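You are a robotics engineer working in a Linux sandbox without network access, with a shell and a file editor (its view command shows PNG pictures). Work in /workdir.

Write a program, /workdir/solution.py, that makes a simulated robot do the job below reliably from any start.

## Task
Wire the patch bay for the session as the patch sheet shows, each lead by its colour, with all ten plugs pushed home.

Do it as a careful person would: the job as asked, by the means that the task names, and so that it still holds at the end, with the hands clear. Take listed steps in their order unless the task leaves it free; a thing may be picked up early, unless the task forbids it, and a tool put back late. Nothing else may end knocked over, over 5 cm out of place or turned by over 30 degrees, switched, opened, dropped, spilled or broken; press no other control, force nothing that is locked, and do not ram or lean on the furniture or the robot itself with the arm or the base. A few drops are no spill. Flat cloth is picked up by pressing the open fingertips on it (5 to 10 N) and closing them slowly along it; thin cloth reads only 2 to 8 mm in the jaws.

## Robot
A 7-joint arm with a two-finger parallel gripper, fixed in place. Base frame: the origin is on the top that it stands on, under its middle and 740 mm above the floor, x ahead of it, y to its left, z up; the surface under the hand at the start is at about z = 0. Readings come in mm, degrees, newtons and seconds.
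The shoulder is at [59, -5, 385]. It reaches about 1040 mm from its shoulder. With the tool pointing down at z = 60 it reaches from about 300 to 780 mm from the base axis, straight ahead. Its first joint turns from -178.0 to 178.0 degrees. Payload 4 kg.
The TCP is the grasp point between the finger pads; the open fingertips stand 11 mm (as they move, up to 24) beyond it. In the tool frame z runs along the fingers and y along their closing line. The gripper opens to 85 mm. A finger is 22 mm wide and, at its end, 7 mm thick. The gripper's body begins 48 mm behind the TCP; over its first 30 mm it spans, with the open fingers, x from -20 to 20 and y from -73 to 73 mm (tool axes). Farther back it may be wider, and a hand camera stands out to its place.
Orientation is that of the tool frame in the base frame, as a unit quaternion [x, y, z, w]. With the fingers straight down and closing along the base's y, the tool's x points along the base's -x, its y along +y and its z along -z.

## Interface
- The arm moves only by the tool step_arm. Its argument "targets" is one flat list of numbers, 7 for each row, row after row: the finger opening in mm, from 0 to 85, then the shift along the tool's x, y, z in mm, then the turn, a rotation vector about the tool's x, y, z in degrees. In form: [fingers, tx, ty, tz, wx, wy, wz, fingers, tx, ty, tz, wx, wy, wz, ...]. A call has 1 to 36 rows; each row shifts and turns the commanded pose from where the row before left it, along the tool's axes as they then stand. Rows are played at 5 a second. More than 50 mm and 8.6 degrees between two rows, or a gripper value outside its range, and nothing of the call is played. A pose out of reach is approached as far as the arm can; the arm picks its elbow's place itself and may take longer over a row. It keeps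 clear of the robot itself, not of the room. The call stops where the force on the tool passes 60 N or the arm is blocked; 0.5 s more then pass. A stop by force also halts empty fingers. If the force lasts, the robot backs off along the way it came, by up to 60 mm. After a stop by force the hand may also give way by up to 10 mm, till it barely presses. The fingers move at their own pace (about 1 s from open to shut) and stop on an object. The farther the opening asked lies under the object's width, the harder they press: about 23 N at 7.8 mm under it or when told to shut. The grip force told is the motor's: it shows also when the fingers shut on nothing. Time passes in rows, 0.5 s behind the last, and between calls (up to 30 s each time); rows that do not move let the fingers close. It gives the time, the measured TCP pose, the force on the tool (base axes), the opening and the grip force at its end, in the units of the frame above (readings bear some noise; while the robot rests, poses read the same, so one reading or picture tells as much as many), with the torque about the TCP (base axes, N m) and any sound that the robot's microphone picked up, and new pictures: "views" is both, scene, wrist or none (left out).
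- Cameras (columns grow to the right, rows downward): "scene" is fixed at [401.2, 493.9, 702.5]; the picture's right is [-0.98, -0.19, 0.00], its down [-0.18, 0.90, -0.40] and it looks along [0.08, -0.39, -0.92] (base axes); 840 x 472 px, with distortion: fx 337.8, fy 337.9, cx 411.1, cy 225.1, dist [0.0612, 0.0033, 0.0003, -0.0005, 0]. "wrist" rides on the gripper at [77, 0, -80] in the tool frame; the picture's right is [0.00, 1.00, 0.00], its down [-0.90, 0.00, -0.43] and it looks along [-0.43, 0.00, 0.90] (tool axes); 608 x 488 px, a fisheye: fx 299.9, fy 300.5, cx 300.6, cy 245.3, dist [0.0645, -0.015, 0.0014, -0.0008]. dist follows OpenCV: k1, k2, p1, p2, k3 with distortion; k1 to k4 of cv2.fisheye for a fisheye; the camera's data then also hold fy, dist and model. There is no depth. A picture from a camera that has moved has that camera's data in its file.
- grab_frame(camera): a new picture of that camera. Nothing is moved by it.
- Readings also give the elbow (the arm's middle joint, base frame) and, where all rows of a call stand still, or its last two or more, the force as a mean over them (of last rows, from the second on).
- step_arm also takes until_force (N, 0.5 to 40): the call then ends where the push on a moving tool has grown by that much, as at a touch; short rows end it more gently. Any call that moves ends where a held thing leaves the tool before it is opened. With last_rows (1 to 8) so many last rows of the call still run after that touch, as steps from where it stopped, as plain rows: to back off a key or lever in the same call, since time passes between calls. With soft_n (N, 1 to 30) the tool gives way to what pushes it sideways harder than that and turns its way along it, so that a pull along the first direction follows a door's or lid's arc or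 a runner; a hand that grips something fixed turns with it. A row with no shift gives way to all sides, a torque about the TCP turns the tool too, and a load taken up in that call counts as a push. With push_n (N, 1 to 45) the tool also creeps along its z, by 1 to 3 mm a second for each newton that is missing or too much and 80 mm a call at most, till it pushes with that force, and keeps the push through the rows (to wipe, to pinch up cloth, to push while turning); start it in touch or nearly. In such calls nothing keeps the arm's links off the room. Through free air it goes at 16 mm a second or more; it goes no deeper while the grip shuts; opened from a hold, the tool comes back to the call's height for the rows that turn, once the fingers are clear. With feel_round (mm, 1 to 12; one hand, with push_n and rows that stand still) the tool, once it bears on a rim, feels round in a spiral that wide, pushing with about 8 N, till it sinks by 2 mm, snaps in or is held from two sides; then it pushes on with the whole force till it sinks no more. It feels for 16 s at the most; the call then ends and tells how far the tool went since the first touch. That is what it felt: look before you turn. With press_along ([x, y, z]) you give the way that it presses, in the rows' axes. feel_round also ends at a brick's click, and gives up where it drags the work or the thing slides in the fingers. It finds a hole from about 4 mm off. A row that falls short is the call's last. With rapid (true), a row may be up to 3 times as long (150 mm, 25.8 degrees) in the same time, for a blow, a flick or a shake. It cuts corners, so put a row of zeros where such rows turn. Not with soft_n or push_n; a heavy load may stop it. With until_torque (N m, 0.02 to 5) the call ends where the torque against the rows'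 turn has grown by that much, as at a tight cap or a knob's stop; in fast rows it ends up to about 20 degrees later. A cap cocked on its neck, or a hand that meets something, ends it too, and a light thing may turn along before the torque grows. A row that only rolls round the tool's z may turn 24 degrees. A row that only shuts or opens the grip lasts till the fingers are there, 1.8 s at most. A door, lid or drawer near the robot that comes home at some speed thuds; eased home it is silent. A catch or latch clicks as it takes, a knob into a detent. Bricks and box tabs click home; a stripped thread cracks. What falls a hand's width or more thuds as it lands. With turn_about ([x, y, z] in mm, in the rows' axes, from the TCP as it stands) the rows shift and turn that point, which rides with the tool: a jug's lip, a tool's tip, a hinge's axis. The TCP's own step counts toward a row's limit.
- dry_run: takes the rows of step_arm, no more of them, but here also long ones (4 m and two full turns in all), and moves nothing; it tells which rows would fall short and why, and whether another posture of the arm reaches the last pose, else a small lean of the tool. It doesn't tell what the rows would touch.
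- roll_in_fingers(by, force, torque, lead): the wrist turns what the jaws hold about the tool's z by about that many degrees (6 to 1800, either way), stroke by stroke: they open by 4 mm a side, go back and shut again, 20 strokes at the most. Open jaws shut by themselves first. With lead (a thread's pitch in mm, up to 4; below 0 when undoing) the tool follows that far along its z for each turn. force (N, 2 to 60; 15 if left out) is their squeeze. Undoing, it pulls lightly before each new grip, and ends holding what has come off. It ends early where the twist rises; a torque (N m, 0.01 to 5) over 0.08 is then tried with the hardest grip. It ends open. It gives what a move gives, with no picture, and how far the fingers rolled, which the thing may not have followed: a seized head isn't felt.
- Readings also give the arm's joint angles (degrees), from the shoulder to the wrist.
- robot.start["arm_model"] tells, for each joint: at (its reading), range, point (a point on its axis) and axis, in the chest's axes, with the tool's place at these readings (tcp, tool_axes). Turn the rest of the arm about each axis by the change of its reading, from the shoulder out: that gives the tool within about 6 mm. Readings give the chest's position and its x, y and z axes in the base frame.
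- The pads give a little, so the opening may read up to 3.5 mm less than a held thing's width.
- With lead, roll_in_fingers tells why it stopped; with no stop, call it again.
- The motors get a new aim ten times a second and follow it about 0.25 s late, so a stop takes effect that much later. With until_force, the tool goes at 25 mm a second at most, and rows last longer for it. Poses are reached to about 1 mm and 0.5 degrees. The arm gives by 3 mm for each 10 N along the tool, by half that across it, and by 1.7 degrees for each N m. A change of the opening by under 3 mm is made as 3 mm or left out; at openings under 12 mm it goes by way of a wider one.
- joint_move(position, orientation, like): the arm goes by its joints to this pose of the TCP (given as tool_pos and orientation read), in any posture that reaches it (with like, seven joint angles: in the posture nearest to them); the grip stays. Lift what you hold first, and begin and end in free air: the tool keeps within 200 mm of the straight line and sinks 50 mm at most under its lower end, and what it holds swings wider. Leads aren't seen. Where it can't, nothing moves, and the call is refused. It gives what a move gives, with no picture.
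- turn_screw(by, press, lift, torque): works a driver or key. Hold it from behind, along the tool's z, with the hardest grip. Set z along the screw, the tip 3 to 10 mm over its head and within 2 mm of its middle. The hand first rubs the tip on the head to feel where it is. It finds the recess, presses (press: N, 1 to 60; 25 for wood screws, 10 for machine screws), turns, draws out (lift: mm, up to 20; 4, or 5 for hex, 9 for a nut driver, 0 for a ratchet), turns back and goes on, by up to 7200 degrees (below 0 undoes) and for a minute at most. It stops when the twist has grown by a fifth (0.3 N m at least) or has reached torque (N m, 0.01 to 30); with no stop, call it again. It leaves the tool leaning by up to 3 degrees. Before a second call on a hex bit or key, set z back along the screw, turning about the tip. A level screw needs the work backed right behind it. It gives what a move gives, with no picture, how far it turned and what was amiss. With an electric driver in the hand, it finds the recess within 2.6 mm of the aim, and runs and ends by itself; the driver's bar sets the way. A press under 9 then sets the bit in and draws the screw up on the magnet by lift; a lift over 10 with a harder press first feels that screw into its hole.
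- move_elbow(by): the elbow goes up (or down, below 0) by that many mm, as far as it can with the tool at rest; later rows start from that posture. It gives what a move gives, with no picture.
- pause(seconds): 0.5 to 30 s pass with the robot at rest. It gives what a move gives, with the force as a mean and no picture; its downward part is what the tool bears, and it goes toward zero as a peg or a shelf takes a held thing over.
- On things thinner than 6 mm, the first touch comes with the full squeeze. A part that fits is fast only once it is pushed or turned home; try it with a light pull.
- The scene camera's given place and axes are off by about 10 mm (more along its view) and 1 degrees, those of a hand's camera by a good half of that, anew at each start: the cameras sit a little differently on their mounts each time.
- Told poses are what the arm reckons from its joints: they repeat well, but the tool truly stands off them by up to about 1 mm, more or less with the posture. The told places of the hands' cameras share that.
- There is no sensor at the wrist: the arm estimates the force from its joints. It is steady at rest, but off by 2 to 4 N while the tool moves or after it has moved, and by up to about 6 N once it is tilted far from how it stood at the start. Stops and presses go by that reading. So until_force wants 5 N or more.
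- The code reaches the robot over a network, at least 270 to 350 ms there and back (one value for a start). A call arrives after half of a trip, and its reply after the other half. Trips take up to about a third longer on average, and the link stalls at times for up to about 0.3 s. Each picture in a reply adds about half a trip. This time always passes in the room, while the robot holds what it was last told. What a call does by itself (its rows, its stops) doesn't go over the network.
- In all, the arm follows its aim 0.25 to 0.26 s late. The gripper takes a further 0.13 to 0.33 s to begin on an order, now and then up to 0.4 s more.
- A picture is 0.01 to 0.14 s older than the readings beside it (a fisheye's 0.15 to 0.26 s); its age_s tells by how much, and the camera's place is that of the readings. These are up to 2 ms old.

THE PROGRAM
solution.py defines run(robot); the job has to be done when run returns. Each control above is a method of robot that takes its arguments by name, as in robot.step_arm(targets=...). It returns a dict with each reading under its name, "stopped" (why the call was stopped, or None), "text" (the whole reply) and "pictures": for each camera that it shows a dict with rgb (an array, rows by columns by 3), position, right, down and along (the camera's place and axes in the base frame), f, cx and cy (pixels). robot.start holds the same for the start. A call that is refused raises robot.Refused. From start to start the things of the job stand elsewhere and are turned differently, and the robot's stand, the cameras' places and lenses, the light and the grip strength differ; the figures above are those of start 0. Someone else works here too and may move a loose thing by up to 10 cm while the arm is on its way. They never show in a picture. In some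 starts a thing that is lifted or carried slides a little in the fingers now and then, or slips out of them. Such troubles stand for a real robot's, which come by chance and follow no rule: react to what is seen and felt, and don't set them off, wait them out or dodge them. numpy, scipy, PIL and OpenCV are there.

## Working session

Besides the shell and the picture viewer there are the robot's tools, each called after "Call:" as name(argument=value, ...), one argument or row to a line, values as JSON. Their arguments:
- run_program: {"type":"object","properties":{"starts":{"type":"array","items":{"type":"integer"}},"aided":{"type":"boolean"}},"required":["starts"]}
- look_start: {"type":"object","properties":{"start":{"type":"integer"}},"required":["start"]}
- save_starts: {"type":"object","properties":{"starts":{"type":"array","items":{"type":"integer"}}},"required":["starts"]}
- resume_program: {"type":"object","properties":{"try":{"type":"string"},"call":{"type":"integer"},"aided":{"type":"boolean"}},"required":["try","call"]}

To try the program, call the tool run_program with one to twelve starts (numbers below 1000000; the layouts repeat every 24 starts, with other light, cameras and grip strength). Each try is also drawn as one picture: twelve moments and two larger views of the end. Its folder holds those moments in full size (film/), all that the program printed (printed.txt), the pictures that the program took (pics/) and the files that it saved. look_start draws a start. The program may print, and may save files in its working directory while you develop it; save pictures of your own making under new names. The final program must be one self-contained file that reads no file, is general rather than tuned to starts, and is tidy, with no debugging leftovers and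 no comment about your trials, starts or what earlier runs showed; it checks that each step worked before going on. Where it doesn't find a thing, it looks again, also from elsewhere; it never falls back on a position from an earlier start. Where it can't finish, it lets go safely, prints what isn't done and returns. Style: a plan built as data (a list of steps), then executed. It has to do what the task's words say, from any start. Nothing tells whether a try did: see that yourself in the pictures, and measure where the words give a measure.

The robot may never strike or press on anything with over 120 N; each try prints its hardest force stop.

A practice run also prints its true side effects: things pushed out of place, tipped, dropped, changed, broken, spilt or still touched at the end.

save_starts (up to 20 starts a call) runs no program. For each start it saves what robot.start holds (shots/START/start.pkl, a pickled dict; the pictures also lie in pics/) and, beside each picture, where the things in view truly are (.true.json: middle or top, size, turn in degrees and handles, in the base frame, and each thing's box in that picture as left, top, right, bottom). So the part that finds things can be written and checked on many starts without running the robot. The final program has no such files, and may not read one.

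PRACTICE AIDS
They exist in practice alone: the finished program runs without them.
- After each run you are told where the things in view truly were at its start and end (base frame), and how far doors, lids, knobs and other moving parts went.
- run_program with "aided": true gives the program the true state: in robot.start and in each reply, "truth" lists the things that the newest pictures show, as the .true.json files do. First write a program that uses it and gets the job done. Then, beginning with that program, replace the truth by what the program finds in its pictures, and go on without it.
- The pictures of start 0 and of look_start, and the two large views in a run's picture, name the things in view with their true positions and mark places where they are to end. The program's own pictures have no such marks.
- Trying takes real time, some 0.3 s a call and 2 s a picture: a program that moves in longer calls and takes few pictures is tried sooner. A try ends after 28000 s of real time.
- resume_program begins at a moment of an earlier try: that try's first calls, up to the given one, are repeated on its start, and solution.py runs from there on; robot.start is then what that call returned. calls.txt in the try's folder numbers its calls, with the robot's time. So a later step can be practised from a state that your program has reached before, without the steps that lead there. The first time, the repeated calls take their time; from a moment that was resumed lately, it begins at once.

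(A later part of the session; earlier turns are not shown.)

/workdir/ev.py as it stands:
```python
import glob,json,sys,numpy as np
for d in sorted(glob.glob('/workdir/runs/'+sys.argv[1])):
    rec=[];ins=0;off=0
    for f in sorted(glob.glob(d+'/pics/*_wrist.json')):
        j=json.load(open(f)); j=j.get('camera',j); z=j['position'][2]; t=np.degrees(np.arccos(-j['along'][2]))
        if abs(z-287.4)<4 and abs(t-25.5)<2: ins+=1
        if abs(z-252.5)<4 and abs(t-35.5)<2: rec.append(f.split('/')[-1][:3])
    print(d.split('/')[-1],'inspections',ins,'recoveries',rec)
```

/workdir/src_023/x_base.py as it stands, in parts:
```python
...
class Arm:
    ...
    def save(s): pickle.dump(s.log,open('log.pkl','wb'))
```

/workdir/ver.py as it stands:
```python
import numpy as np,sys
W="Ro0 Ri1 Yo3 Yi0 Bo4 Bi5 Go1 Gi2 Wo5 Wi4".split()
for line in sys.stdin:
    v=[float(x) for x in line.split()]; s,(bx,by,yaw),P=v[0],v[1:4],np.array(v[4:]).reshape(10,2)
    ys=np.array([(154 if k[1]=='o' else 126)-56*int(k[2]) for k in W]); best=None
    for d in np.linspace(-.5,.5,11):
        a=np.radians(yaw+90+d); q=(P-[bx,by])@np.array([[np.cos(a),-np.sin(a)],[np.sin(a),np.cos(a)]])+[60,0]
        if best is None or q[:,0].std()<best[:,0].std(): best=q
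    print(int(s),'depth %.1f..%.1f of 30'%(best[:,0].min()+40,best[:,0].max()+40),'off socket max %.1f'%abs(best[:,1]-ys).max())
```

Call:
run_program(
  starts=[312,316,317,318,319,320,322,323,325,329,334,335],
)

```text
start 312: the program ran to its end; ended at 655 s after 188 calls; force stops 0; side effects: none; picture: runs/024_start312/film.png
truly, at the start (base frame, mm): red patch lead middle [849.0, 168.0, 3.0]; red plug middle [812.0, 49.0, 7.0], turned 153.0 degrees; red plug middle [775.0, 68.0, 7.0], turned 153.0 degrees; yellow patch lead middle [255.0, 387.0, 3.0]; yellow plug middle [304.0, 272.0, 7.0], turned -166.0 degrees; yellow plug middle [263.0, 262.0, 7.0], turned -166.0 degrees; blue patch lead middle [209.0, 173.0, 3.0]; blue plug middle [179.0, 52.0, 7.0], turned 156.0 degrees; blue plug middle [141.0, 69.0, 7.0], turned 156.0 degrees; green patch lead middle [892.0, 296.0, 4.0]; green plug middle [906.0, 172.0, 7.0], turned 177.0 degrees; green plug middle [867.0, 174.0, 8.0], turned 178.0 degrees; white patch lead middle [83.0, 395.0, 3.0]; white plug middle [127.0, 279.0, 7.0], turned -169.0 degrees; white plug middle [86.0, 271.0, 7.0], turned -169.0 degrees
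truly, at the end (base frame, mm): red patch lead middle [672.0, 335.0, 46.0]; red plug middle [615.0, 226.0, 32.0], turned 172.0 degrees; red plug middle [698.0, 215.0, 71.0], turned 173.0 degrees; yellow patch lead middle [610.0, 331.0, 28.0]; yellow plug middle [532.0, 238.0, 71.0], turned 172.0 degrees; yellow plug middle [671.0, 219.0, 32.0], turned 173.0 degrees; blue patch lead middle [459.0, 359.0, 28.0]; blue plug middle [394.0, 257.0, 32.0], turned 172.0 degrees; blue plug middle [477.0, 246.0, 71.0], turned 172.0 degrees; green patch lead middle [623.0, 336.0, 29.0]; green plug middle [560.0, 234.0, 32.0], turned 172.0 degrees; green plug middle [643.0, 223.0, 71.0], turned 172.0 degrees; white patch lead middle [445.0, 372.0, 40.0]; white plug middle [449.0, 250.0, 32.0], turned 173.0 degrees; white plug middle [421.0, 253.0, 71.0], turned 172.0 degrees; patch bay middle [536.0, 167.0, 46.0], turned 172.0 degrees
10 of 10 plugs are home.

start 316: the program ran to its end; ended at 671 s after 193 calls; force stops 0; side effects: none; picture: runs/024_start316/film.png
truly, at the start (base frame, mm): red patch lead middle [828.0, -207.0, 3.0]; red plug middle [753.0, -309.0, 7.0], turned 135.0 degrees; red plug middle [725.0, -277.0, 7.0], turned 132.0 degrees; yellow patch lead middle [544.0, 95.0, 3.0]; yellow plug middle [464.0, -2.0, 7.0], turned 131.0 degrees; yellow plug middle [437.0, 30.0, 7.0], turned 132.0 degrees; blue patch lead middle [398.0, 18.0, 3.0]; blue plug middle [314.0, -73.0, 7.0], turned 106.0 degrees; blue plug middle [302.0, -33.0, 7.0], turned 106.0 degrees; green patch lead middle [869.0, -293.0, 3.0]; green plug middle [853.0, -416.0, 7.0], turned 163.0 degrees; green plug middle [813.0, -405.0, 7.0], turned 164.0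 degrees; white patch lead middle [278.0, 107.0, 3.0]; white plug middle [184.0, 24.0, 7.0], turned 122.0 degrees; white plug middle [162.0, 60.0, 7.0], turned 122.0 degrees; patch sheet middle [340.0, -330.0, 133.0], turned 135.0 degrees
truly, at the end (base frame, mm): red patch lead middle [724.0, -201.0, 28.0]; red plug middle [664.0, -309.0, 71.0], turned 134.0 degrees; red plug middle [606.0, -248.0, 32.0], turned 133.0 degrees; yellow patch lead middle [667.0, -163.0, 29.0]; yellow plug middle [548.0, -187.0, 71.0], turned 133.0 degrees; yellow plug middle [644.0, -288.0, 32.0], turned 134.0 degrees; blue patch lead middle [569.0, -49.0, 37.0]; blue plug middle [452.0, -86.0, 32.0], turned 133.0 degrees; blue plug middle [510.0, -146.0, 71.0], turned 133.0 degrees; green patch lead middle [679.0, -164.0, 30.0]; green plug middle [567.0, -207.0, 32.0], turned 133.0 degrees; green plug middle [625.0, -268.0, 71.0], turned 134.0 degrees; white patch lead middle [565.0, -29.0, 43.0]; white plug middle [490.0, -126.0, 32.0], turned 134.0 degrees; white plug middle [471.0, -106.0, 71.0], turned 134.0 degrees; patch bay middle [507.0, -245.0, 46.0], turned 134.0 degrees
10 of 10 plugs are home.

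start 317: the program ran to its end; ended at 784 s after 225 calls; force stops 0; side effects: none; picture: runs/024_start317/film.png
truly, at the start (base frame, mm): red patch lead middle [761.0, -349.0, 5.0]; yellow patch lead middle [512.0, 85.0, 4.0]; yellow plug middle [426.0, -7.0, 7.0], turned 128.0 degrees; yellow plug middle [402.0, 26.0, 7.0], turned 127.0 degrees; blue patch lead middle [381.0, 24.0, 3.0]; blue plug middle [300.0, -72.0, 7.0], turned 130.0 degrees; blue plug middle [273.0, -39.0, 7.0], turned 130.0 degrees; green patch lead middle [763.0, -384.0, 5.0]; green plug middle [767.0, -508.0, 7.0], turned 169.0 degrees; white patch lead middle [259.0, 179.0, 3.0]; white plug middle [223.0, 60.0, 7.0], turned 154.0 degrees; white plug middle [185.0, 78.0, 7.0], turned 154.0 degrees; patch sheet middle [402.0, -421.0, 133.0], turned 142.0 degrees; patch bay middle [524.0, -229.0, 46.0], turned 128.0 degrees
truly, at the end (base frame, mm): red patch lead middle [742.0, -201.0, 27.0]; red plug middle [674.0, -306.0, 71.0], turned 129.0 degrees; red plug middle [621.0, -241.0, 32.0], turned 129.0 degrees; yellow patch lead middle [691.0, -160.0, 30.0]; yellow plug middle [569.0, -175.0, 71.0], turned 128.0 degrees; yellow plug middle [656.0, -284.0, 32.0], turned 129.0 degrees; blue patch lead middle [599.0, -36.0, 28.0]; blue plug middle [482.0, -66.0, 32.0], turned 128.0 degrees; blue plug middle [534.0, -131.0, 71.0], turned 129.0 degrees; green patch lead middle [702.0, -162.0, 32.0]; green plug middle [586.0, -197.0, 32.0], turned 128.0 degrees; green plug middle [639.0, -262.0, 71.0], turned 129.0 degrees; white patch lead middle [598.0, -19.0, 41.0]; white plug middle [516.0, -109.0, 32.0], turned 129.0 degrees; white plug middle [499.0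, -88.0, 71.0], turned 128.0 degrees; patch bay middle [523.0, -230.0, 46.0], turned 129.0 degrees
10 of 10 plugs are home.

start 318: the program ran to its end; ended at 721 s after 203 calls; force stops 0; side effects: none; picture: runs/024_start318/film.png
truly, at the start (base frame, mm): red patch lead middle [814.0, -305.0, 3.0]; red plug middle [733.0, -400.0, 7.0], turned 130.0 degrees; yellow patch lead middle [418.0, 16.0, 3.0]; yellow plug middle [337.0, -79.0, 7.0], turned 130.0 degrees; yellow plug middle [310.0, -47.0, 7.0], turned 130.0 degrees; blue patch lead middle [360.0, 65.0, 3.0]; blue plug middle [276.0, -28.0, 7.0], turned 128.0 degrees; blue plug middle [250.0, 5.0, 7.0], turned 128.0 degrees; green patch lead middle [771.0, -406.0, 3.0]; green plug middle [735.0, -513.0, 7.0], turned 169.0 degrees; green plug middle [694.0, -505.0, 7.0], turned 169.0 degrees; white patch lead middle [358.0, 167.0, 3.0]; white plug middle [259.0, 91.0, 7.0], turned 118.0 degrees; white plug middle [239.0, 128.0, 7.0], turned 118.0 degrees
truly, at the end (base frame, mm): red patch lead middle [713.0, -144.0, 30.0]; red plug middle [689.0, -259.0, 71.0], turned -32.0 degrees; red plug middle [618.0, -214.0, 32.0], turned -33.0 degrees; yellow patch lead middle [657.0, -117.0, 30.0]; yellow plug middle [548.0, -169.0, 71.0], turned 147.0 degrees; yellow plug middle [665.0, -244.0, 32.0], turned 148.0 degrees; blue patch lead middle [531.0, -28.0, 28.0]; blue plug middle [430.0, -94.0, 32.0], turned 147.0 degrees; blue plug middle [500.0, -139.0, 71.0], turned 148.0 degrees; green patch lead middle [666.0, -112.0, 31.0]; green plug middle [571.0, -184.0, 32.0], turned 147.0 degrees; green plug middle [642.0, -229.0, 71.0], turned 148.0 degrees; white patch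 lead middle [526.0, -12.0, 41.0]; white plug middle [477.0, -124.0, 32.0], turned 148.0 degrees; white plug middle [453.0, -109.0, 71.0], turned 148.0 degrees; patch bay middle [522.0, -235.0, 46.0], turned 148.0 degrees
10 of 10 plugs are home.

start 319: the program ran to its end; ended at 758 s after 208 calls; force stops 0; side effects: none; picture: runs/024_start319/film.png
truly, at the start (base frame, mm): red patch lead middle [794.0, -319.0, 3.0]; red plug middle [722.0, -422.0, 7.0], turned 135.0 degrees; yellow patch lead middle [345.0, -14.0, 5.0]; yellow plug middle [259.0, -104.0, 7.0], turned 125.0 degrees; yellow plug middle [235.0, -70.0, 7.0], turned 125.0 degrees; blue patch lead middle [399.0, 80.0, 3.0]; blue plug middle [315.0, -12.0, 7.0], turned 128.0 degrees; blue plug middle [289.0, 22.0, 7.0], turned 128.0 degrees; green patch lead middle [799.0, -443.0, 3.0]; green plug middle [737.0, -552.0, 7.0], turned 141.0 degrees; green plug middle [705.0, -525.0, 7.0], turned 141.0 degrees; white patch lead middle [348.0, 173.0, 3.0]; white plug middle [255.0, 90.0, 7.0], turned 122.0 degrees; white plug middle [233.0, 125.0, 7.0], turned 122.0 degrees; patch bay middle [537.0, -233.0, 46.0], turned 144.0 degrees; patch sheet middle [417.0, -481.0, 133.0], turned 136.0 degrees
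truly, at the end (base frame, mm): red patch lead middle [739.0, -156.0, 29.0]; red plug middle [635.0, -218.0, 32.0], turned 144.0 degrees; red plug middle [703.0, -267.0, 71.0], turned 145.0 degrees; yellow patch lead middle [674.0, -127.0, 26.0]; yellow plug middle [567.0, -168.0, 71.0], turned 144.0 degrees; yellow plug middle [680.0, -250.0, 32.0], turned 144.0 degrees; blue patch lead middle [560.0, -28.0, 28.0]; blue plug middle [454.0, -86.0, 32.0], turned 144.0 degrees; blue plug middle [522.0, -135.0, 71.0], turned 144.0 degrees; green patch lead middle [692.0, -122.0, 30.0]; green plug middle [590.0, -185.0, 32.0], turned 144.0 degrees; green plug middle [658.0, -234.0, 71.0], turned 144.0 degrees; white patch lead middle [555.0, -11.0, 40.0]; white plug middle [499.0, -119.0, 32.0], turned 144.0 degrees; white plug middle [476.0, -103.0, 71.0], turned 145.0 degrees; patch bay middle [537.0, -233.0, 46.0], turned 144.0 degrees
10 of 10 plugs are home.

start 320: the program ran to its end; ended at 755 s after 214 calls; force stops 0; side effects: none; picture: runs/024_start320/film.png
truly, at the start (base frame, mm): red patch lead middle [793.0, -333.0, 3.0]; red plug middle [714.0, -430.0, 7.0], turned 131.0 degrees; red plug middle [687.0, -399.0, 7.0], turned 131.0 degrees; yellow patch lead middle [480.0, 43.0, 3.0]; yellow plug middle [384.0, -38.0, 7.0], turned 121.0 degrees; yellow plug middle [363.0, -2.0, 7.0], turned 121.0 degrees; blue patch lead middle [317.0, -5.0, 3.0]; blue plug middle [291.0, -129.0, 7.0], turned 150.0 degrees; blue plug middle [255.0, -108.0, 7.0], turned 150.0 degrees; green patch lead middle [831.0, -496.0, 3.0]; green plug middle [740.0, -582.0, 7.0], turned 124.0 degrees; green plug middle [717.0, -547.0, 7.0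], turned 124.0 degrees; white patch lead middle [222.0, 87.0, 3.0]; white plug middle [198.0, -35.0, 7.0], turned 159.0 degrees; white plug middle [158.0, -20.0, 7.0], turned 159.0 degrees; patch bay middle [509.0, -253.0, 46.0], turned 136.0 degrees
truly, at the end (base frame, mm): red patch lead middle [724.0, -198.0, 28.0]; red plug middle [668.0, -309.0, 71.0], turned 136.0 degrees; red plug middle [607.0, -251.0, 32.0], turned 136.0 degrees; yellow patch lead middle [664.0, -163.0, 28.0]; yellow plug middle [547.0, -193.0, 71.0], turned 136.0 degrees; yellow plug middle [648.0, -289.0, 32.0], turned 137.0 degrees; blue patch lead middle [559.0, -52.0, 30.0]; blue plug middle [445.0, -96.0, 32.0], turned 136.0 degrees; blue plug middle [506.0, -154.0, 71.0], turned 137.0 degrees; green patch lead middle [676.0, -164.0, 30.0]; green plug middle [567.0, -212.0, 32.0], turned 136.0 degrees; green plug middle [628.0, -270.0, 71.0], turned 136.0 degrees; white patch lead middle [553.0, -33.0, 38.0]; white plug middle [486.0, -135.0, 32.0], turned 137.0 degrees; white plug middle [465.0, -116.0, 71.0], turned 137.0 degrees; patch bay middle [508.0, -253.0, 46.0], turned 136.0 degrees
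10 of 10 plugs are home.

start 322: the program ran to its end; ended at 679 s after 189 calls; force stops 0; side effects: none; picture: runs/024_start322/film.png
truly, at the start (base frame, mm): red patch lead middle [693.0, -313.0, 3.0]; red plug middle [636.0, -424.0, 7.0], turned 144.0 degrees; red plug middle [603.0, -400.0, 7.0], turned 144.0 degrees; yellow patch lead middle [395.0, 13.0, 5.0]; yellow plug middle [305.0, -74.0, 9.0], turned -40.0 degrees; yellow plug middle [285.0, -25.0, 7.0], turned -80.0 degrees; blue patch lead middle [276.0, 56.0, 3.0]; blue plug middle [206.0, -44.0, 7.0], turned 133.0 degrees; blue plug middle [171.0, -18.0, 7.0], turned 133.0 degrees; green patch lead middle [730.0, -475.0, 3.0]; green plug middle [660.0, -579.0, 7.0], turned 136.0 degrees; green plug middle [630.0, -550.0, 7.0], turned 136.0 degrees; white patch lead middle [235.0, 249.0, 3.0]; white plug middle [200.0, 129.0, 7.0], turned 154.0 degrees; white plug middle [162.0, 147.0, 7.0], turned 154.0 degrees; patch sheet middle [248.0, -366.0, 133.0], turned 138.0 degrees
truly, at the end (base frame, mm): red patch lead middle [648.0, -210.0, 32.0]; red plug middle [533.0, -252.0, 32.0], turned 134.0 degrees; red plug middle [591.0, -312.0, 71.0], turned 135.0 degrees; yellow patch lead middle [602.0, -157.0, 37.0]; yellow plug middle [474.0, -192.0, 71.0], turned -46.0 degrees; yellow plug middle [572.0, -292.0, 32.0], turned -45.0 degrees; blue patch lead middle [490.0, -51.0, 28.0]; blue plug middle [376.0, -91.0, 32.0], turned 134.0 degrees; blue plug middle [435.0, -151.0, 71.0], turned 135.0 degrees; green patch lead middle [604.0, -164.0, 36.0]; green plug middle [494.0, -212.0, 32.0], turned 134.0 degrees; green plug middle [552.0, -272.0, 71.0],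 turned 134.0 degrees; white patch lead middle [487.0, -33.0, 39.0]; white plug middle [415.0, -131.0, 32.0], turned 135.0 degrees; white plug middle [396.0, -111.0, 71.0], turned 135.0 degrees; patch bay middle [434.0, -250.0, 46.0], turned 134.0 degrees
10 of 10 plugs are home.

start 323: the program ran to its end; ended at 718 s after 214 calls; force stops 0; side effects: none; picture: runs/024_start323/film.png
truly, at the start (base frame, mm): red patch lead middle [770.0, -139.0, 3.0]; red plug middle [770.0, -264.0, 7.0], turned 170.0 degrees; red plug middle [729.0, -257.0, 7.0], turned 170.0 degrees; yellow patch lead middle [461.0, 59.0, 3.0]; yellow plug middle [387.0, -43.0, 7.0], turned 134.0 degrees; yellow plug middle [358.0, -13.0, 7.0], turned 134.0 degrees; blue patch lead middle [307.0, 14.0, 3.0]; blue plug middle [202.0, -54.0, 7.0], turned 113.0 degrees; blue plug middle [185.0, -16.0, 7.0], turned 113.0 degrees; green patch lead middle [859.0, -441.0, 3.0]; green plug middle [783.0, -540.0, 7.0], turned 133.0 degrees; green plug middle [755.0, -510.0, 7.0], turned 133.0 degrees; white patch lead middle [323.0, 240.0, 3.0]; white plug middle [286.0, 121.0, 7.0], turned 153.0 degrees; white plug middle [248.0, 140.0, 7.0], turned 153.0 degrees; patch sheet middle [358.0, -389.0, 133.0], turned 127.0 degrees
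truly, at the end (base frame, mm): red patch lead middle [707.0, -181.0, 45.0]; red plug middle [662.0, -304.0, 71.0], turned 130.0 degrees; red plug middle [610.0, -239.0, 32.0], turned 129.0 degrees; yellow patch lead middle [679.0, -159.0, 31.0]; yellow plug middle [557.0, -174.0, 71.0], turned 129.0 degrees; yellow plug middle [645.0, -282.0, 32.0], turned 130.0 degrees; blue patch lead middle [586.0, -36.0, 28.0]; blue plug middle [468.0, -66.0, 32.0], turned 129.0 degrees; blue plug middle [521.0, -131.0, 71.0], turned 130.0 degrees; green patch lead middle [688.0, -156.0, 47.0]; green plug middle [574.0, -196.0, 32.0], turned 129.0 degrees; green plug middle [627.0, -261.0, 71.0], turned 130.0 degrees; white patch lead middle [585.0, -18.0, 41.0]; white plug middle [503.0, -109.0, 32.0], turned 129.0 degrees; white plug middle [486.0, -87.0, 71.0], turned 129.0 degrees; patch bay middle [511.0, -229.0, 46.0], turned 129.0 degrees
10 of 10 plugs are home.

start 325: the program ran to its end; ended at 759 s after 213 calls; force stops 0; side effects: none; picture: runs/024_start325/film.png
truly, at the start (base frame, mm): red patch lead middle [698.0, -372.0, 3.0]; red plug middle [641.0, -476.0, 7.0], turned 151.0 degrees; red plug middle [604.0, -456.0, 7.0], turned 151.0 degrees; yellow patch lead middle [443.0, 80.0, 3.0]; yellow plug middle [383.0, -30.0, 7.0], turned 142.0 degrees; yellow plug middle [350.0, -4.0, 7.0], turned 142.0 degrees; blue patch lead middle [422.0, 159.0, 3.0]; blue plug middle [355.0, 54.0, 7.0], turned 138.0 degrees; blue plug middle [324.0, 83.0, 7.0], turned 138.0 degrees; green patch lead middle [842.0, -440.0, 3.0]; green plug middle [760.0, -534.0, 7.0], turned 129.0 degrees; green plug middle [733.0, -501.0, 7.0], turned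 129.0 degrees; white patch lead middle [269.0, 135.0, 3.0]; white plug middle [195.0, 35.0, 7.0], turned 134.0 degrees; white plug middle [166.0, 65.0, 7.0], turned 134.0 degrees; patch bay middle [547.0, -220.0, 46.0], turned 133.0 degrees
truly, at the end (base frame, mm): red patch lead middle [769.0, -190.0, 26.0]; red plug middle [703.0, -286.0, 71.0], turned 133.0 degrees; red plug middle [646.0, -225.0, 32.0], turned 133.0 degrees; yellow patch lead middle [708.0, -140.0, 28.0]; yellow plug middle [589.0, -163.0, 71.0], turned 132.0 degrees; yellow plug middle [683.0, -265.0, 32.0], turned 133.0 degrees; blue patch lead middle [609.0, -22.0, 28.0]; blue plug middle [494.0, -60.0, 32.0], turned 132.0 degrees; blue plug middle [551.0, -121.0, 71.0], turned 133.0 degrees; green patch lead middle [720.0, -142.0, 30.0]; green plug middle [608.0, -183.0, 32.0], turned 133.0 degrees; green plug middle [665.0, -245.0, 71.0], turned 133.0 degrees; white patch lead middle [608.0, -5.0, 41.0]; white plug middle [532.0, -101.0, 32.0], turned 133.0 degrees; white plug middle [513.0, -80.0, 71.0], turned 133.0 degrees; patch bay middle [547.0, -220.0, 46.0], turned 133.0 degrees
10 of 10 plugs are home.

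start 329: the program ran to its end; ended at 705 s after 204 calls; force stops 0; side effects: none; picture: runs/024_start329/film.png
truly, at the start (base frame, mm): red patch lead middle [705.0, -359.0, 4.0]; red plug middle [624.0, -453.0, 7.0], turned 149.0 degrees; yellow patch lead middle [471.0, 105.0, 3.0]; yellow plug middle [420.0, -9.0, 7.0], turned 146.0 degrees; yellow plug middle [385.0, 15.0, 7.0], turned 146.0 degrees; blue patch lead middle [338.0, 7.0, 3.0]; blue plug middle [247.0, -80.0, 7.0], turned 108.0 degrees; blue plug middle [235.0, -40.0, 7.0], turned 108.0 degrees; green patch lead middle [914.0, -310.0, 3.0]; green plug middle [838.0, -408.0, 7.0], turned 133.0 degrees; green plug middle [810.0, -377.0, 7.0], turned 133.0 degrees; white patch lead middle [271.0, 177.0, 3.0]; white plug middle [210.0, 68.0, 7.0], turned 141.0 degrees; white plug middle [178.0, 95.0, 7.0], turned 141.0 degrees; patch bay middle [534.0, -213.0, 46.0], turned 128.0 degrees
truly, at the end (base frame, mm): red patch lead middle [732.0, -169.0, 38.0]; red plug middle [685.0, -290.0, 71.0], turned 129.0 degrees; red plug middle [633.0, -225.0, 32.0], turned 128.0 degrees; yellow patch lead middle [702.0, -145.0, 29.0]; yellow plug middle [581.0, -159.0, 71.0], turned 128.0 degrees; yellow plug middle [667.0, -268.0, 32.0], turned 129.0 degrees; blue patch lead middle [615.0, -28.0, 33.0]; blue plug middle [493.0, -49.0, 32.0], turned 128.0 degrees; blue plug middle [546.0, -115.0, 71.0], turned 128.0 degrees; green patch lead middle [713.0, -148.0, 37.0]; green plug middle [598.0, -181.0, 32.0], turned 128.0 degrees; green plug middle [650.0, -246.0, 71.0], turned 129.0 degrees; white patch lead middle [612.0, -5.0, 38.0]; white plug middle [528.0,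 -93.0, 32.0], turned 129.0 degrees; white plug middle [511.0, -71.0, 71.0], turned 128.0 degrees; patch bay middle [534.0, -213.0, 46.0], turned 128.0 degrees
10 of 10 plugs are home.

start 334: the program ran to its end; ended at 633 s after 191 calls; force stops 0; side effects: none; picture: runs/024_start334/film.png
truly, at the start (base frame, mm): red patch lead middle [784.0, 153.0, 3.0]; red plug middle [831.0, 37.0, 7.0], turned -168.0 degrees; red plug middle [790.0, 28.0, 7.0], turned -168.0 degrees; yellow patch lead middle [268.0, 392.0, 5.0]; yellow plug middle [331.0, 281.0, 7.0], turned -158.0 degrees; yellow plug middle [293.0, 272.0, 7.0], turned -158.0 degrees; blue patch lead middle [210.0, 399.0, 5.0]; blue plug middle [220.0, 278.0, 7.0], turned 174.0 degrees; blue plug middle [181.0, 275.0, 7.0], turned 175.0 degrees; green patch lead middle [950.0, 211.0, 3.0]; green plug middle [924.0, 88.0, 7.0], turned 159.0 degrees; green plug middle [885.0, 104.0, 7.0], turned 159.0 degrees; white patch lead middle [12.0, 364.0, 3.0]; white plug middle [101.0, 275.0, 7.0], turned -145.0 degrees; white plug middle [66.0, 251.0, 7.0], turned -145.0 degrees; patch bay middle [520.0, 135.0, 46.0], turned 177.0 degrees
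truly, at the end (base frame, mm): red patch lead middle [645.0, 318.0, 28.0]; red plug middle [677.0, 197.0, 71.0], turned 177.0 degrees; red plug middle [593.0, 202.0, 32.0], turned 177.0 degrees; yellow patch lead middle [563.0, 294.0, 30.0]; yellow plug middle [510.0, 206.0, 71.0], turned 177.0 degrees; yellow plug middle [649.0, 199.0, 32.0], turned 178.0 degrees; blue patch lead middle [458.0, 301.0, 34.0]; blue plug middle [370.0, 212.0, 32.0], turned 176.0 degrees; blue plug middle [453.0, 208.0, 71.0], turned 178.0 degrees; green patch lead middle [590.0, 314.0, 37.0]; green plug middle [537.0, 204.0, 32.0], turned 177.0 degrees; green plug middle [621.0, 200.0, 71.0], turned 177.0 degrees; white patch lead middle [414.0, 330.0, 35.0]; white plug middle [426.0, 210.0, 32.0], turned 177.0 degrees; white plug middle [397.0, 211.0, 71.0], turned 177.0 degrees; patch bay middle [520.0, 135.0, 46.0], turned 177.0 degrees
10 of 10 plugs are home.

start 335: the program ran to its end; ended at 735 s after 222 calls; force stops 0; side effects: none; picture: runs/024_start335/film.png
truly, at the start (base frame, mm): red patch lead middle [840.0, -294.0, 3.0]; red plug middle [758.0, -388.0, 7.0], turned 129.0 degrees; red plug middle [731.0, -355.0, 7.0], turned 129.0 degrees; yellow patch lead middle [443.0, 41.0, 3.0]; yellow plug middle [366.0, -57.0, 7.0], turned 132.0 degrees; yellow plug middle [338.0, -26.0, 7.0], turned 132.0 degrees; blue patch lead middle [379.0, 104.0, 3.0]; blue plug middle [310.0, -1.0, 7.0], turned 137.0 degrees; blue plug middle [280.0, 28.0, 7.0], turned 137.0 degrees; green patch lead middle [865.0, -387.0, 3.0]; green plug middle [816.0, -502.0, 7.0], turned 148.0 degrees; green plug middle [781.0, -480.0, 7.0], turned 148.0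 degrees; white patch lead middle [264.0, 41.0, 3.0]; white plug middle [193.0, -63.0, 7.0], turned 119.0 degrees; white plug middle [173.0, -26.0, 7.0], turned 119.0 degrees; patch bay middle [538.0, -221.0, 46.0], turned 137.0 degrees
truly, at the end (base frame, mm): red patch lead middle [751.0, -161.0, 27.0]; red plug middle [699.0, -274.0, 71.0], turned 137.0 degrees; red plug middle [637.0, -217.0, 32.0], turned 137.0 degrees; yellow patch lead middle [691.0, -141.0, 26.0]; yellow plug middle [678.0, -255.0, 32.0], turned 137.0 degrees; yellow plug middle [575.0, -160.0, 71.0], turned 137.0 degrees; blue patch lead middle [583.0, -15.0, 31.0]; blue plug middle [472.0, -65.0, 32.0], turned 137.0 degrees; blue plug middle [534.0, -122.0, 71.0], turned 138.0 degrees; green patch lead middle [701.0, -128.0, 30.0]; green plug middle [596.0, -179.0, 32.0], turned 137.0 degrees; green plug middle [657.0, -236.0, 71.0], turned 138.0 degrees; white patch lead middle [552.0, 11.0, 39.0]; white plug middle [513.0, -103.0, 32.0], turned 137.0 degrees; white plug middle [493.0, -84.0, 71.0], turned 137.0 degrees; patch bay middle [538.0, -221.0, 46.0], turned 137.0 degrees
10 of 10 plugs are home.
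```

```bash
cd /workdir; python3 ver.py <<'E'
312 536 167 172  698 215 615 226  532 238 671 219  477 246 394 257  643 223 560 234  421 253 449 250
316 507 -245 134  664 -309 606 -248  548 -187 644 -288  510 -146 452 -86  625 -268 567 -207  471 -106 490 -126
317 523 -230 129  674 -306 621 -241  569 -175 656 -284  534 -131 482 -66  639 -262 586 -197  499 -88 516 -109
318 522 -235 148  689 -259 618 -214  548 -169 665 -244  500 -139 430 -94  642 -229 571 -184  453 -109 477 -124
319 537 -233 144  703 -267 635 -218  567 -168 680 -250  522 -135 454 -86  658 -234 590 -185  476 -103 499 -119
320 508 -253 136  668 -309 607 -251  547 -193 648 -289  506 -154 445 -96  628 -270 567 -212  465 -116 486 -135
322 434 -250 134  591 -312 533 -252  474 -192 572 -292  435 -151 376 -91  552 -272 494 -212  396 -111 415 -131
323 511 -229 129  662 -304 610 -239  557 -174 645 -282  521 -131 468 -66  627 -261 574 -196  486 -87 503 -109
325 547 -220 133  703 -286 646 -225  589 -163 683 -265  551 -121 494 -60  665 -245 608 -183  513 -80 532 -101
329 534 -213 128  685 -290 633 -225  581 -159 667 -268  546 -115 493 -49  650 -246 598 -181  511 -71 528 -93
334 520 135 177  677 197 593 202  510 206 649 199  453 208 370 212  621 200 537 204  397 211 426 210
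335 538 -221 137  699 -274 637 -217  575 -160 678 -255  534 -122 472 -65  657 -236 596 -179  493 -84 513 -103
E
python3 ev.py '024*'; cmp solution.py final_023.py && cmp solution.py runs/024_start335/solution.py && echo same; grep -n "open(\|pickle\|truth\|dbg\|import \|print(\|#" solution.py | cut -c1-150; cat runs/02[34]_*/printed.txt | sort | uniq -c
```

```text
312 depth 29.7..30.7 of 30 off socket max 1.0
316 depth 29.7..30.4 of 30 off socket max 0.8
317 depth 29.5..30.4 of 30 off socket max 0.8
318 depth 30.4..30.9 of 30 off socket max 0.6
319 depth 29.4..30.5 of 30 off socket max 0.8
320 depth 29.5..30.4 of 30 off socket max 0.9
322 depth 30.3..30.9 of 30 off socket max 0.6
323 depth 29.6..30.4 of 30 off socket max 0.5
325 depth 29.9..30.6 of 30 off socket max 0.8
329 depth 29.6..30.2 of 30 off socket max 1.0
334 depth 29.5..30.4 of 30 off socket max 0.6
335 depth 29.8..30.3 of 30 off socket max 0.4
024_start312 inspections 20 recoveries []
024_start316 inspections 20 recoveries []
024_start317 inspections 20 recoveries []
024_start318 inspections 20 recoveries []
024_start319 inspections 20 recoveries []
024_start320 inspections 20 recoveries []
024_start322 inspections 20 recoveries []
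024_start323 inspections 20 recoveries []
024_start325 inspections 20 recoveries []
024_start329 inspections 20 recoveries []
024_start334 inspections 19 recoveries []
024_start335 inspections 21 recoveries ['234']
same
7:import contextlib
8:import functools
9:import itertools
10:from collections import namedtuple
12:import cv2
13:import numpy as np
14:from scipy.optimize import least_squares
15:from scipy.spatial.transform import Rotation
19:# The bay's frame: origin under the middle of its face, x into it, y to the left, z up.
28:# The sheet's frame is like the bay's. Its diagram has a dot for each socket.
35:# A plug along its axis, from the middle of its barrel.
40:HUES = {"red": (0.86, 0.13), "yellow": (0.11, -0.8),    # log(R / G), log(B / G)
43:# The hand's frame: origin where a plug's axis lies between the pads, x away from the
44:# camera (where a held plug points), y along the closing line, z towards the wrist.
46:FINGERTIP = 7.0                              # beyond the origin
53:TOUCH = 9.0                                  # a felt move ends at this force
55:PUSH_AHEAD = 15.0                            # aiming so far ahead of a plug pushes with about 16 N
56:GIVE = np.array([0.0, 0.04, -0.21])          # what offsets the arm's give, for each newton of push
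68:# ---------------------------------------------------------------- geometry
162:WELL_HELD = flat_pose(5, 0, 0)    # a plug in the hand
163:ROBOT_BOXES = [Box(BASE, (-80, -120, 62), (124, 238, 104)),    # mounting plate
164:               Box(BASE, (-98, -60, 0), (98, 60, 70)),         # pedestal
166:               Box(BASE, (10, -50, 100), (110, 50, 440)),      # the arm's column
167:               Box(BASE, (-80, 145, 100), (0, 225, 1000))]     # mast
187:# ---------------------------------------------------------------- pictures
272:    grain = np.indices(image.shape).sum(0) % 2 * 4    # keeps plain areas from scoring
300:# ---------------------------------------------------------------- finding the bay
456:# ---------------------------------------------------------------- reading the sheet
486:# ---------------------------------------------------------------- finding plugs
502:    faintest = np.clip(0.5 * np.log(265 / (table[..., 2] + 10.0)), 0.09, 0.22)    # less in a glare
513:    parts = [((-17.5, 17.5), (0.8, 5.5), 2, (0.55, 0, 0)),    # barrel
514:             ((-17, 17), (9, 12), 0, (-0.35, 0, 0)),          # beside it
515:             ((-29, -22), (0.5, 2), 3, (-0.2, 0.22, 0)),      # boot
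517:             ((-43, -33), (0.3, 1.3), 0, (0.18, -0.1, 0)),    # cable
519:             ((21.5, 27), (3, 6), 4, (-0.2, 0, 0)),           # before the barrel
520:             ((27, 47), (0.5, 2), 0, (-0.1, 0, 0.12)),        # pin
643:# ---------------------------------------------------------------- the arm
682:    if wound is not None and abs(first) > 130:    # so near its stop, only the joints tell on which side
751:        # In free air the hand rests where the robot aims, which keeps our reckoning true.
765:        flip = 180 * round(forearm / 180)    # the wrist may be bent either way
789:# ---------------------------------------------------------------- grasps
791:# Where a lead can be pinched. Only a firm grip on the barrel will do for plugging in.
793:Grasp = namedtuple("Grasp", "hand cost spot opening held")    # held: the plug in the hand's frame
840:            if depth < 4.5:    # a shallow grasp needs the fingertips right on the table
892:# ---------------------------------------------------------------- the job
900:        self.seated = {}        # socket: colour of the plug in it
901:        self.home = set()       # sockets whose plug went home
902:        self.lying = {}         # colour: poses of its loose plugs, as seen last
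903:        self.overlaps = set()   # pairs of colours of which the first lies on the second
904:        self.misses = []        # places where a grasp came to nothing
905:        self.parked = []        # places where the next plug to go in has been laid down
906:        self.regripped = set()  # sockets whose plug had to be gripped anew
907:        self.held = None        # pose of a held plug in the hand
908:        self.taken_at = None    # pose of the hand where it took that plug
910:    # ---- getting about
980:    # ---- the bay and the sheet
1055:    # ---- finding a loose plug
1126:    # ---- picking it up
1159:    # ---- carrying it, and laying it down
1195:            kink = abs(wrap(plug.yaw - bearing(plug.p - now.out(-140 * X))))    # it would spring back
1286:    # ---- plugging it in
1442:        if moved and "snap" in arm.sounds:    # it snaps a little before its seat
1455:# ---------------------------------------------------------------- the plan
1468:        cost += 5 * (sockets[0][0] == "out" and high - low < 140 + x / 5)     # over its own plug
1470:            cost += 6 * ((later, colour) in overlaps)                         # drawn from under it
1471:            cost += 2 * (low < places[later][1] < high)                       # towed across it
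1474:            if low < SOCKETS[other][1] < high:                                # towed past it
1476:            cost += 5 * (x < 0 and abs(SOCKETS[other][1] - y) < 80)           # buried by its lead
1521:        print("Not done:", *filter(None, step), "-", trouble)
1522:    print(f"{len(job.home)} of {2 * len(COLOURS)} plugs are home.")
     24 10 of 10 plugs are home.
```

```bash
cd /workdir && python3 - <<'E'
import glob,json,numpy as np
from PIL import Image
# the sheet as the program saw it, and the last wrist picture, in three tries
rows=[]
for s in (312,322,334):
    F=sorted(glob.glob(f'runs/024_start{s}/pics/*_wrist.json')); sh=None
    for f in F:
        j=json.load(open(f)); j=j.get('camera',j)
        if np.degrees(np.arccos(-j['along'][2]))>56 and j['position'][2]>330: sh=f
    rows.append(np.hstack([np.array(Image.open(x.replace('.json','.png')).convert('RGB')) for x in (sh,F[-3])]))
Image.fromarray(np.vstack(rows)).save('v/final_check.png')
E
```

```text
(no output)
```

View /workdir/v/final_check.png

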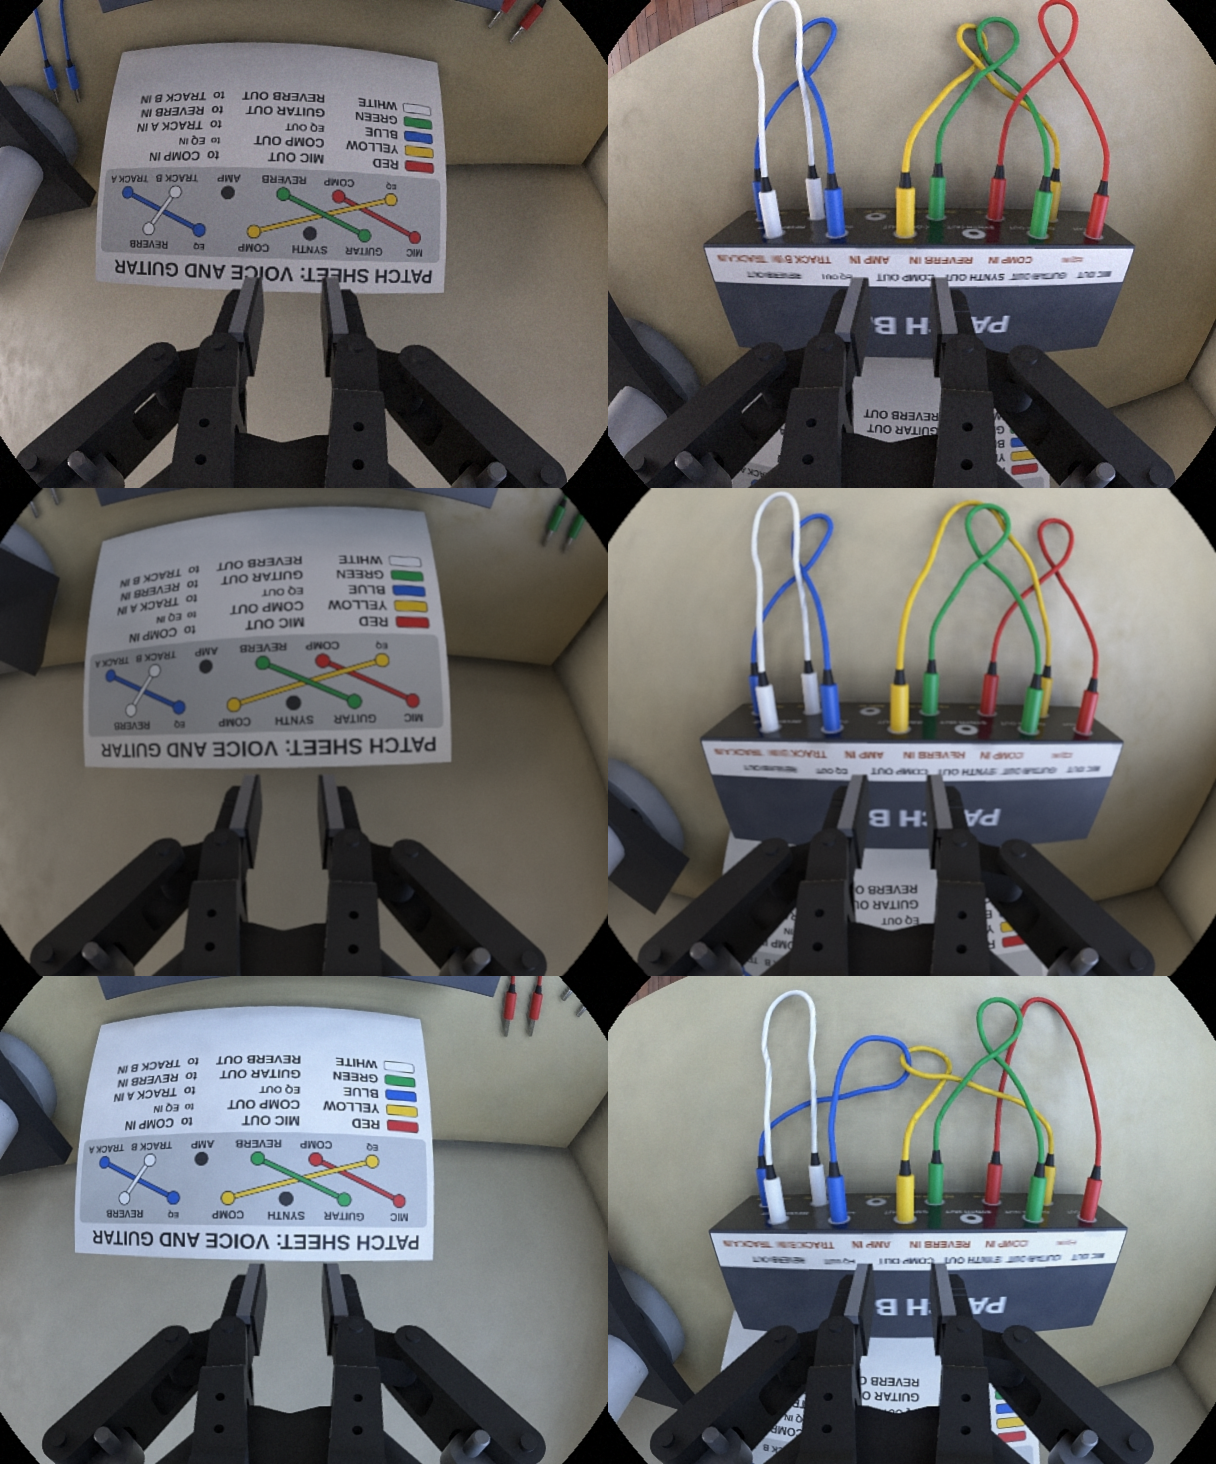

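```bash
cd /workdir && python3 - <<'E'
import glob,json,numpy as np,cv2
from PIL import Image
def L(s):
    o=[]
    for f in sorted(glob.glob(f'runs/024_start{s}/pics/*_wrist.json')):
        j=json.load(open(f)); j=j.get('camera',j); o.append((f,np.round(j['position']).astype(int).tolist(),round(np.degrees(np.arccos(-j['along'][2])),1)))
    return o
print([(f.split('/')[-1][:3],p,float(t)) for f,p,t in L(334) if 265<p[2]<310])
A=L(335); k=[i for i,a in enumerate(A) if a[0].split('/')[-1][:3]=='234'][0]
ims=[]
for f,p,t in A[k-7:k+5]:
    print(f.split('/')[-1][:3],p,t); im=np.array(Image.open(f.replace('.json','.png')).convert('RGB').resize((456,366))); cv2.putText(im,f.split('/')[-1][:3],(10,350),0,1,(255,255,0),2); ims.append(im)
Image.fromarray(np.vstack([np.hstack(ims[i:i+4]) for i in (0,4,8)])).save('v/rec335.png')
E
```

```text
[('034', [597, 288, 286], 25.5), ('057', [682, 284, 286], 25.6), ('076', [513, 292, 286], 25.6), ('096', [647, 285, 285], 25.3), ('127', [624, 287, 286], 25.7), ('148', [545, 292, 285], 25.6), ('165', [374, 298, 286], 25.5), ('182', [458, 294, 287], 25.4), ('202', [422, 299, 283], 25.7), ('219', [401, 297, 286], 25.3), ('220', [653, 286, 286], 25.4), ('221', [597, 286, 287], 25.3), ('222', [541, 290, 286], 25.4), ('223', [429, 294, 287], 25.3), ('224', [373, 298, 286], 25.9), ('225', [681, 284, 286], 25.5), ('226', [626, 286, 286], 25.6), ('228', [514, 292, 286], 25.6), ('229', [457, 294, 286], 25.6), ('230', [401, 297, 286], 25.6)]
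200 [628, -17, 250] 25.1
201 [631, -13, 172] 25.1
211 [591, -57, 289] 25.5
212 [333, 20, 164] 50.5
219 [614, 6, 246] 25.7
220 [615, 42, 89] 56.2
232 [570, -26, 285] 25.4
234 [696, -47, 254] 35.7
235 [573, -36, 288] 25.5
236 [531, 51, 210] 25.4
241 [587, 21, 250] 25.5
242 [589, 24, 172] 25.4
```

View /workdir/v/rec335.png

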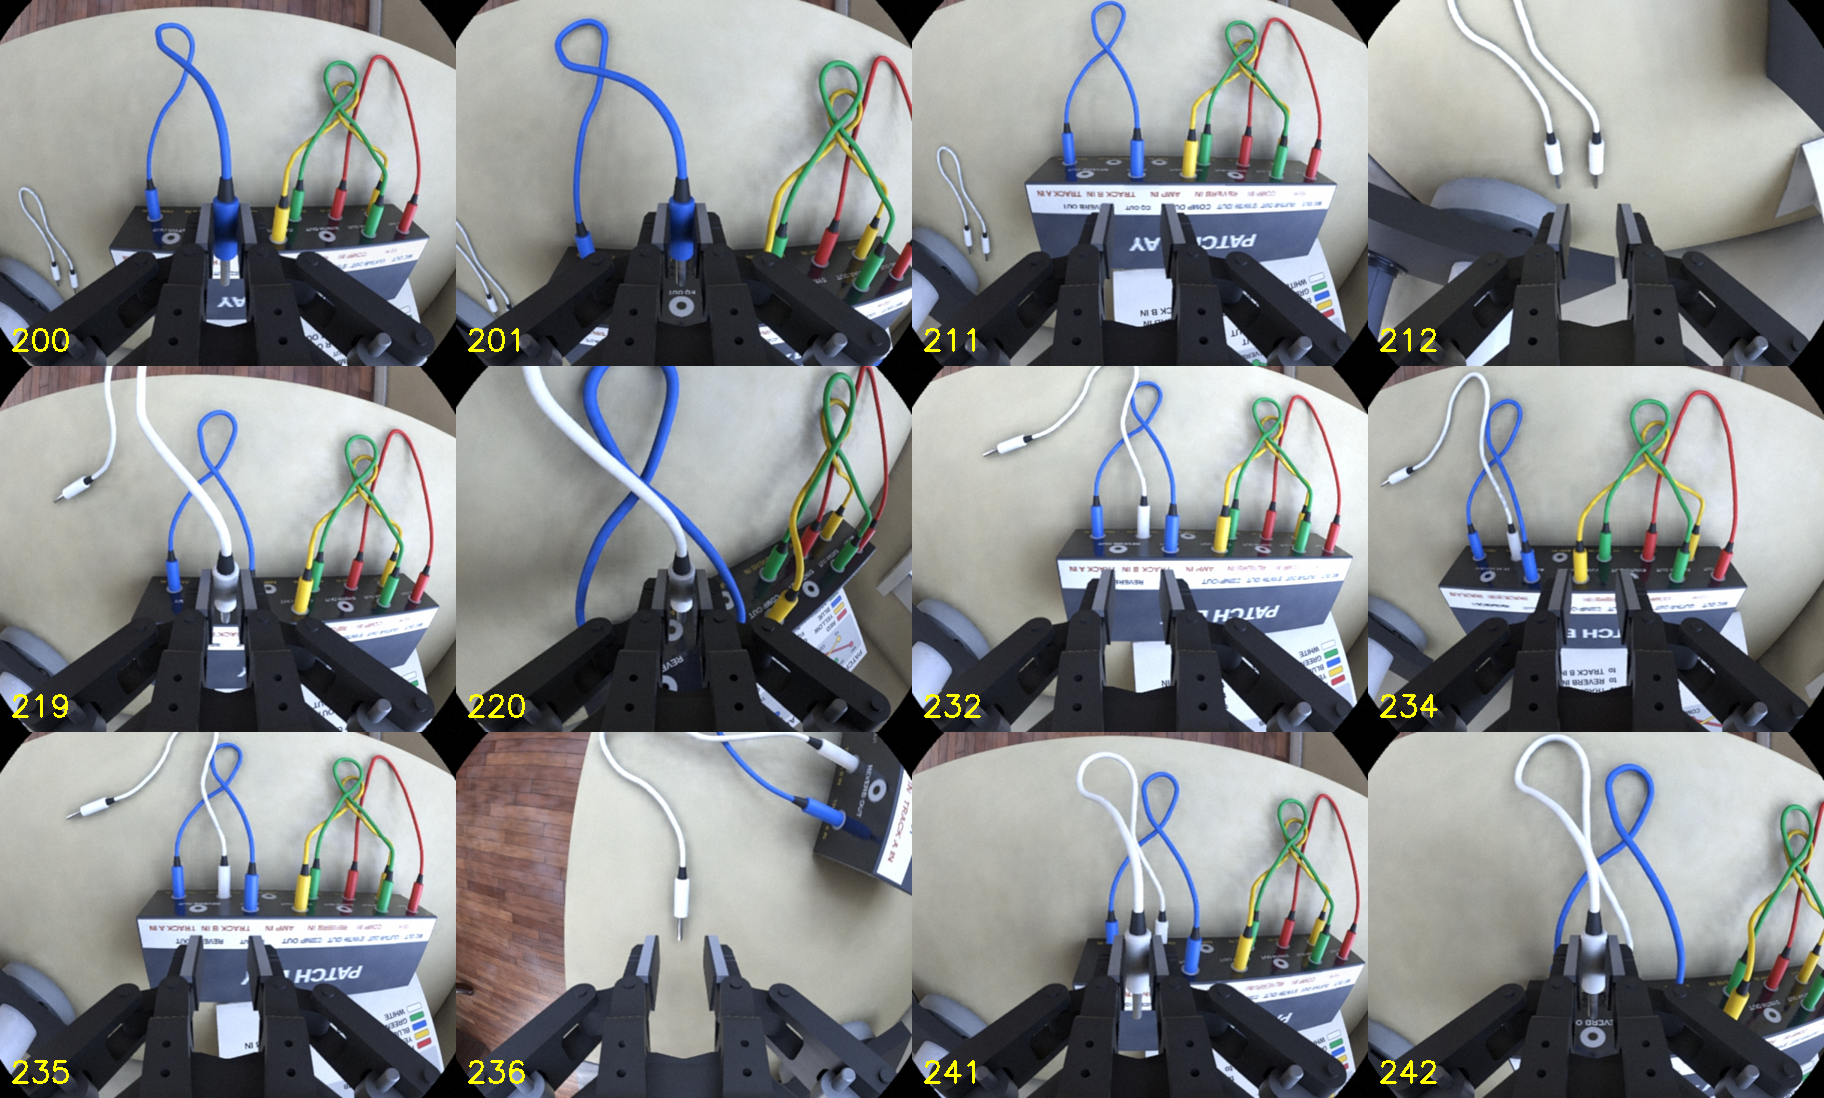

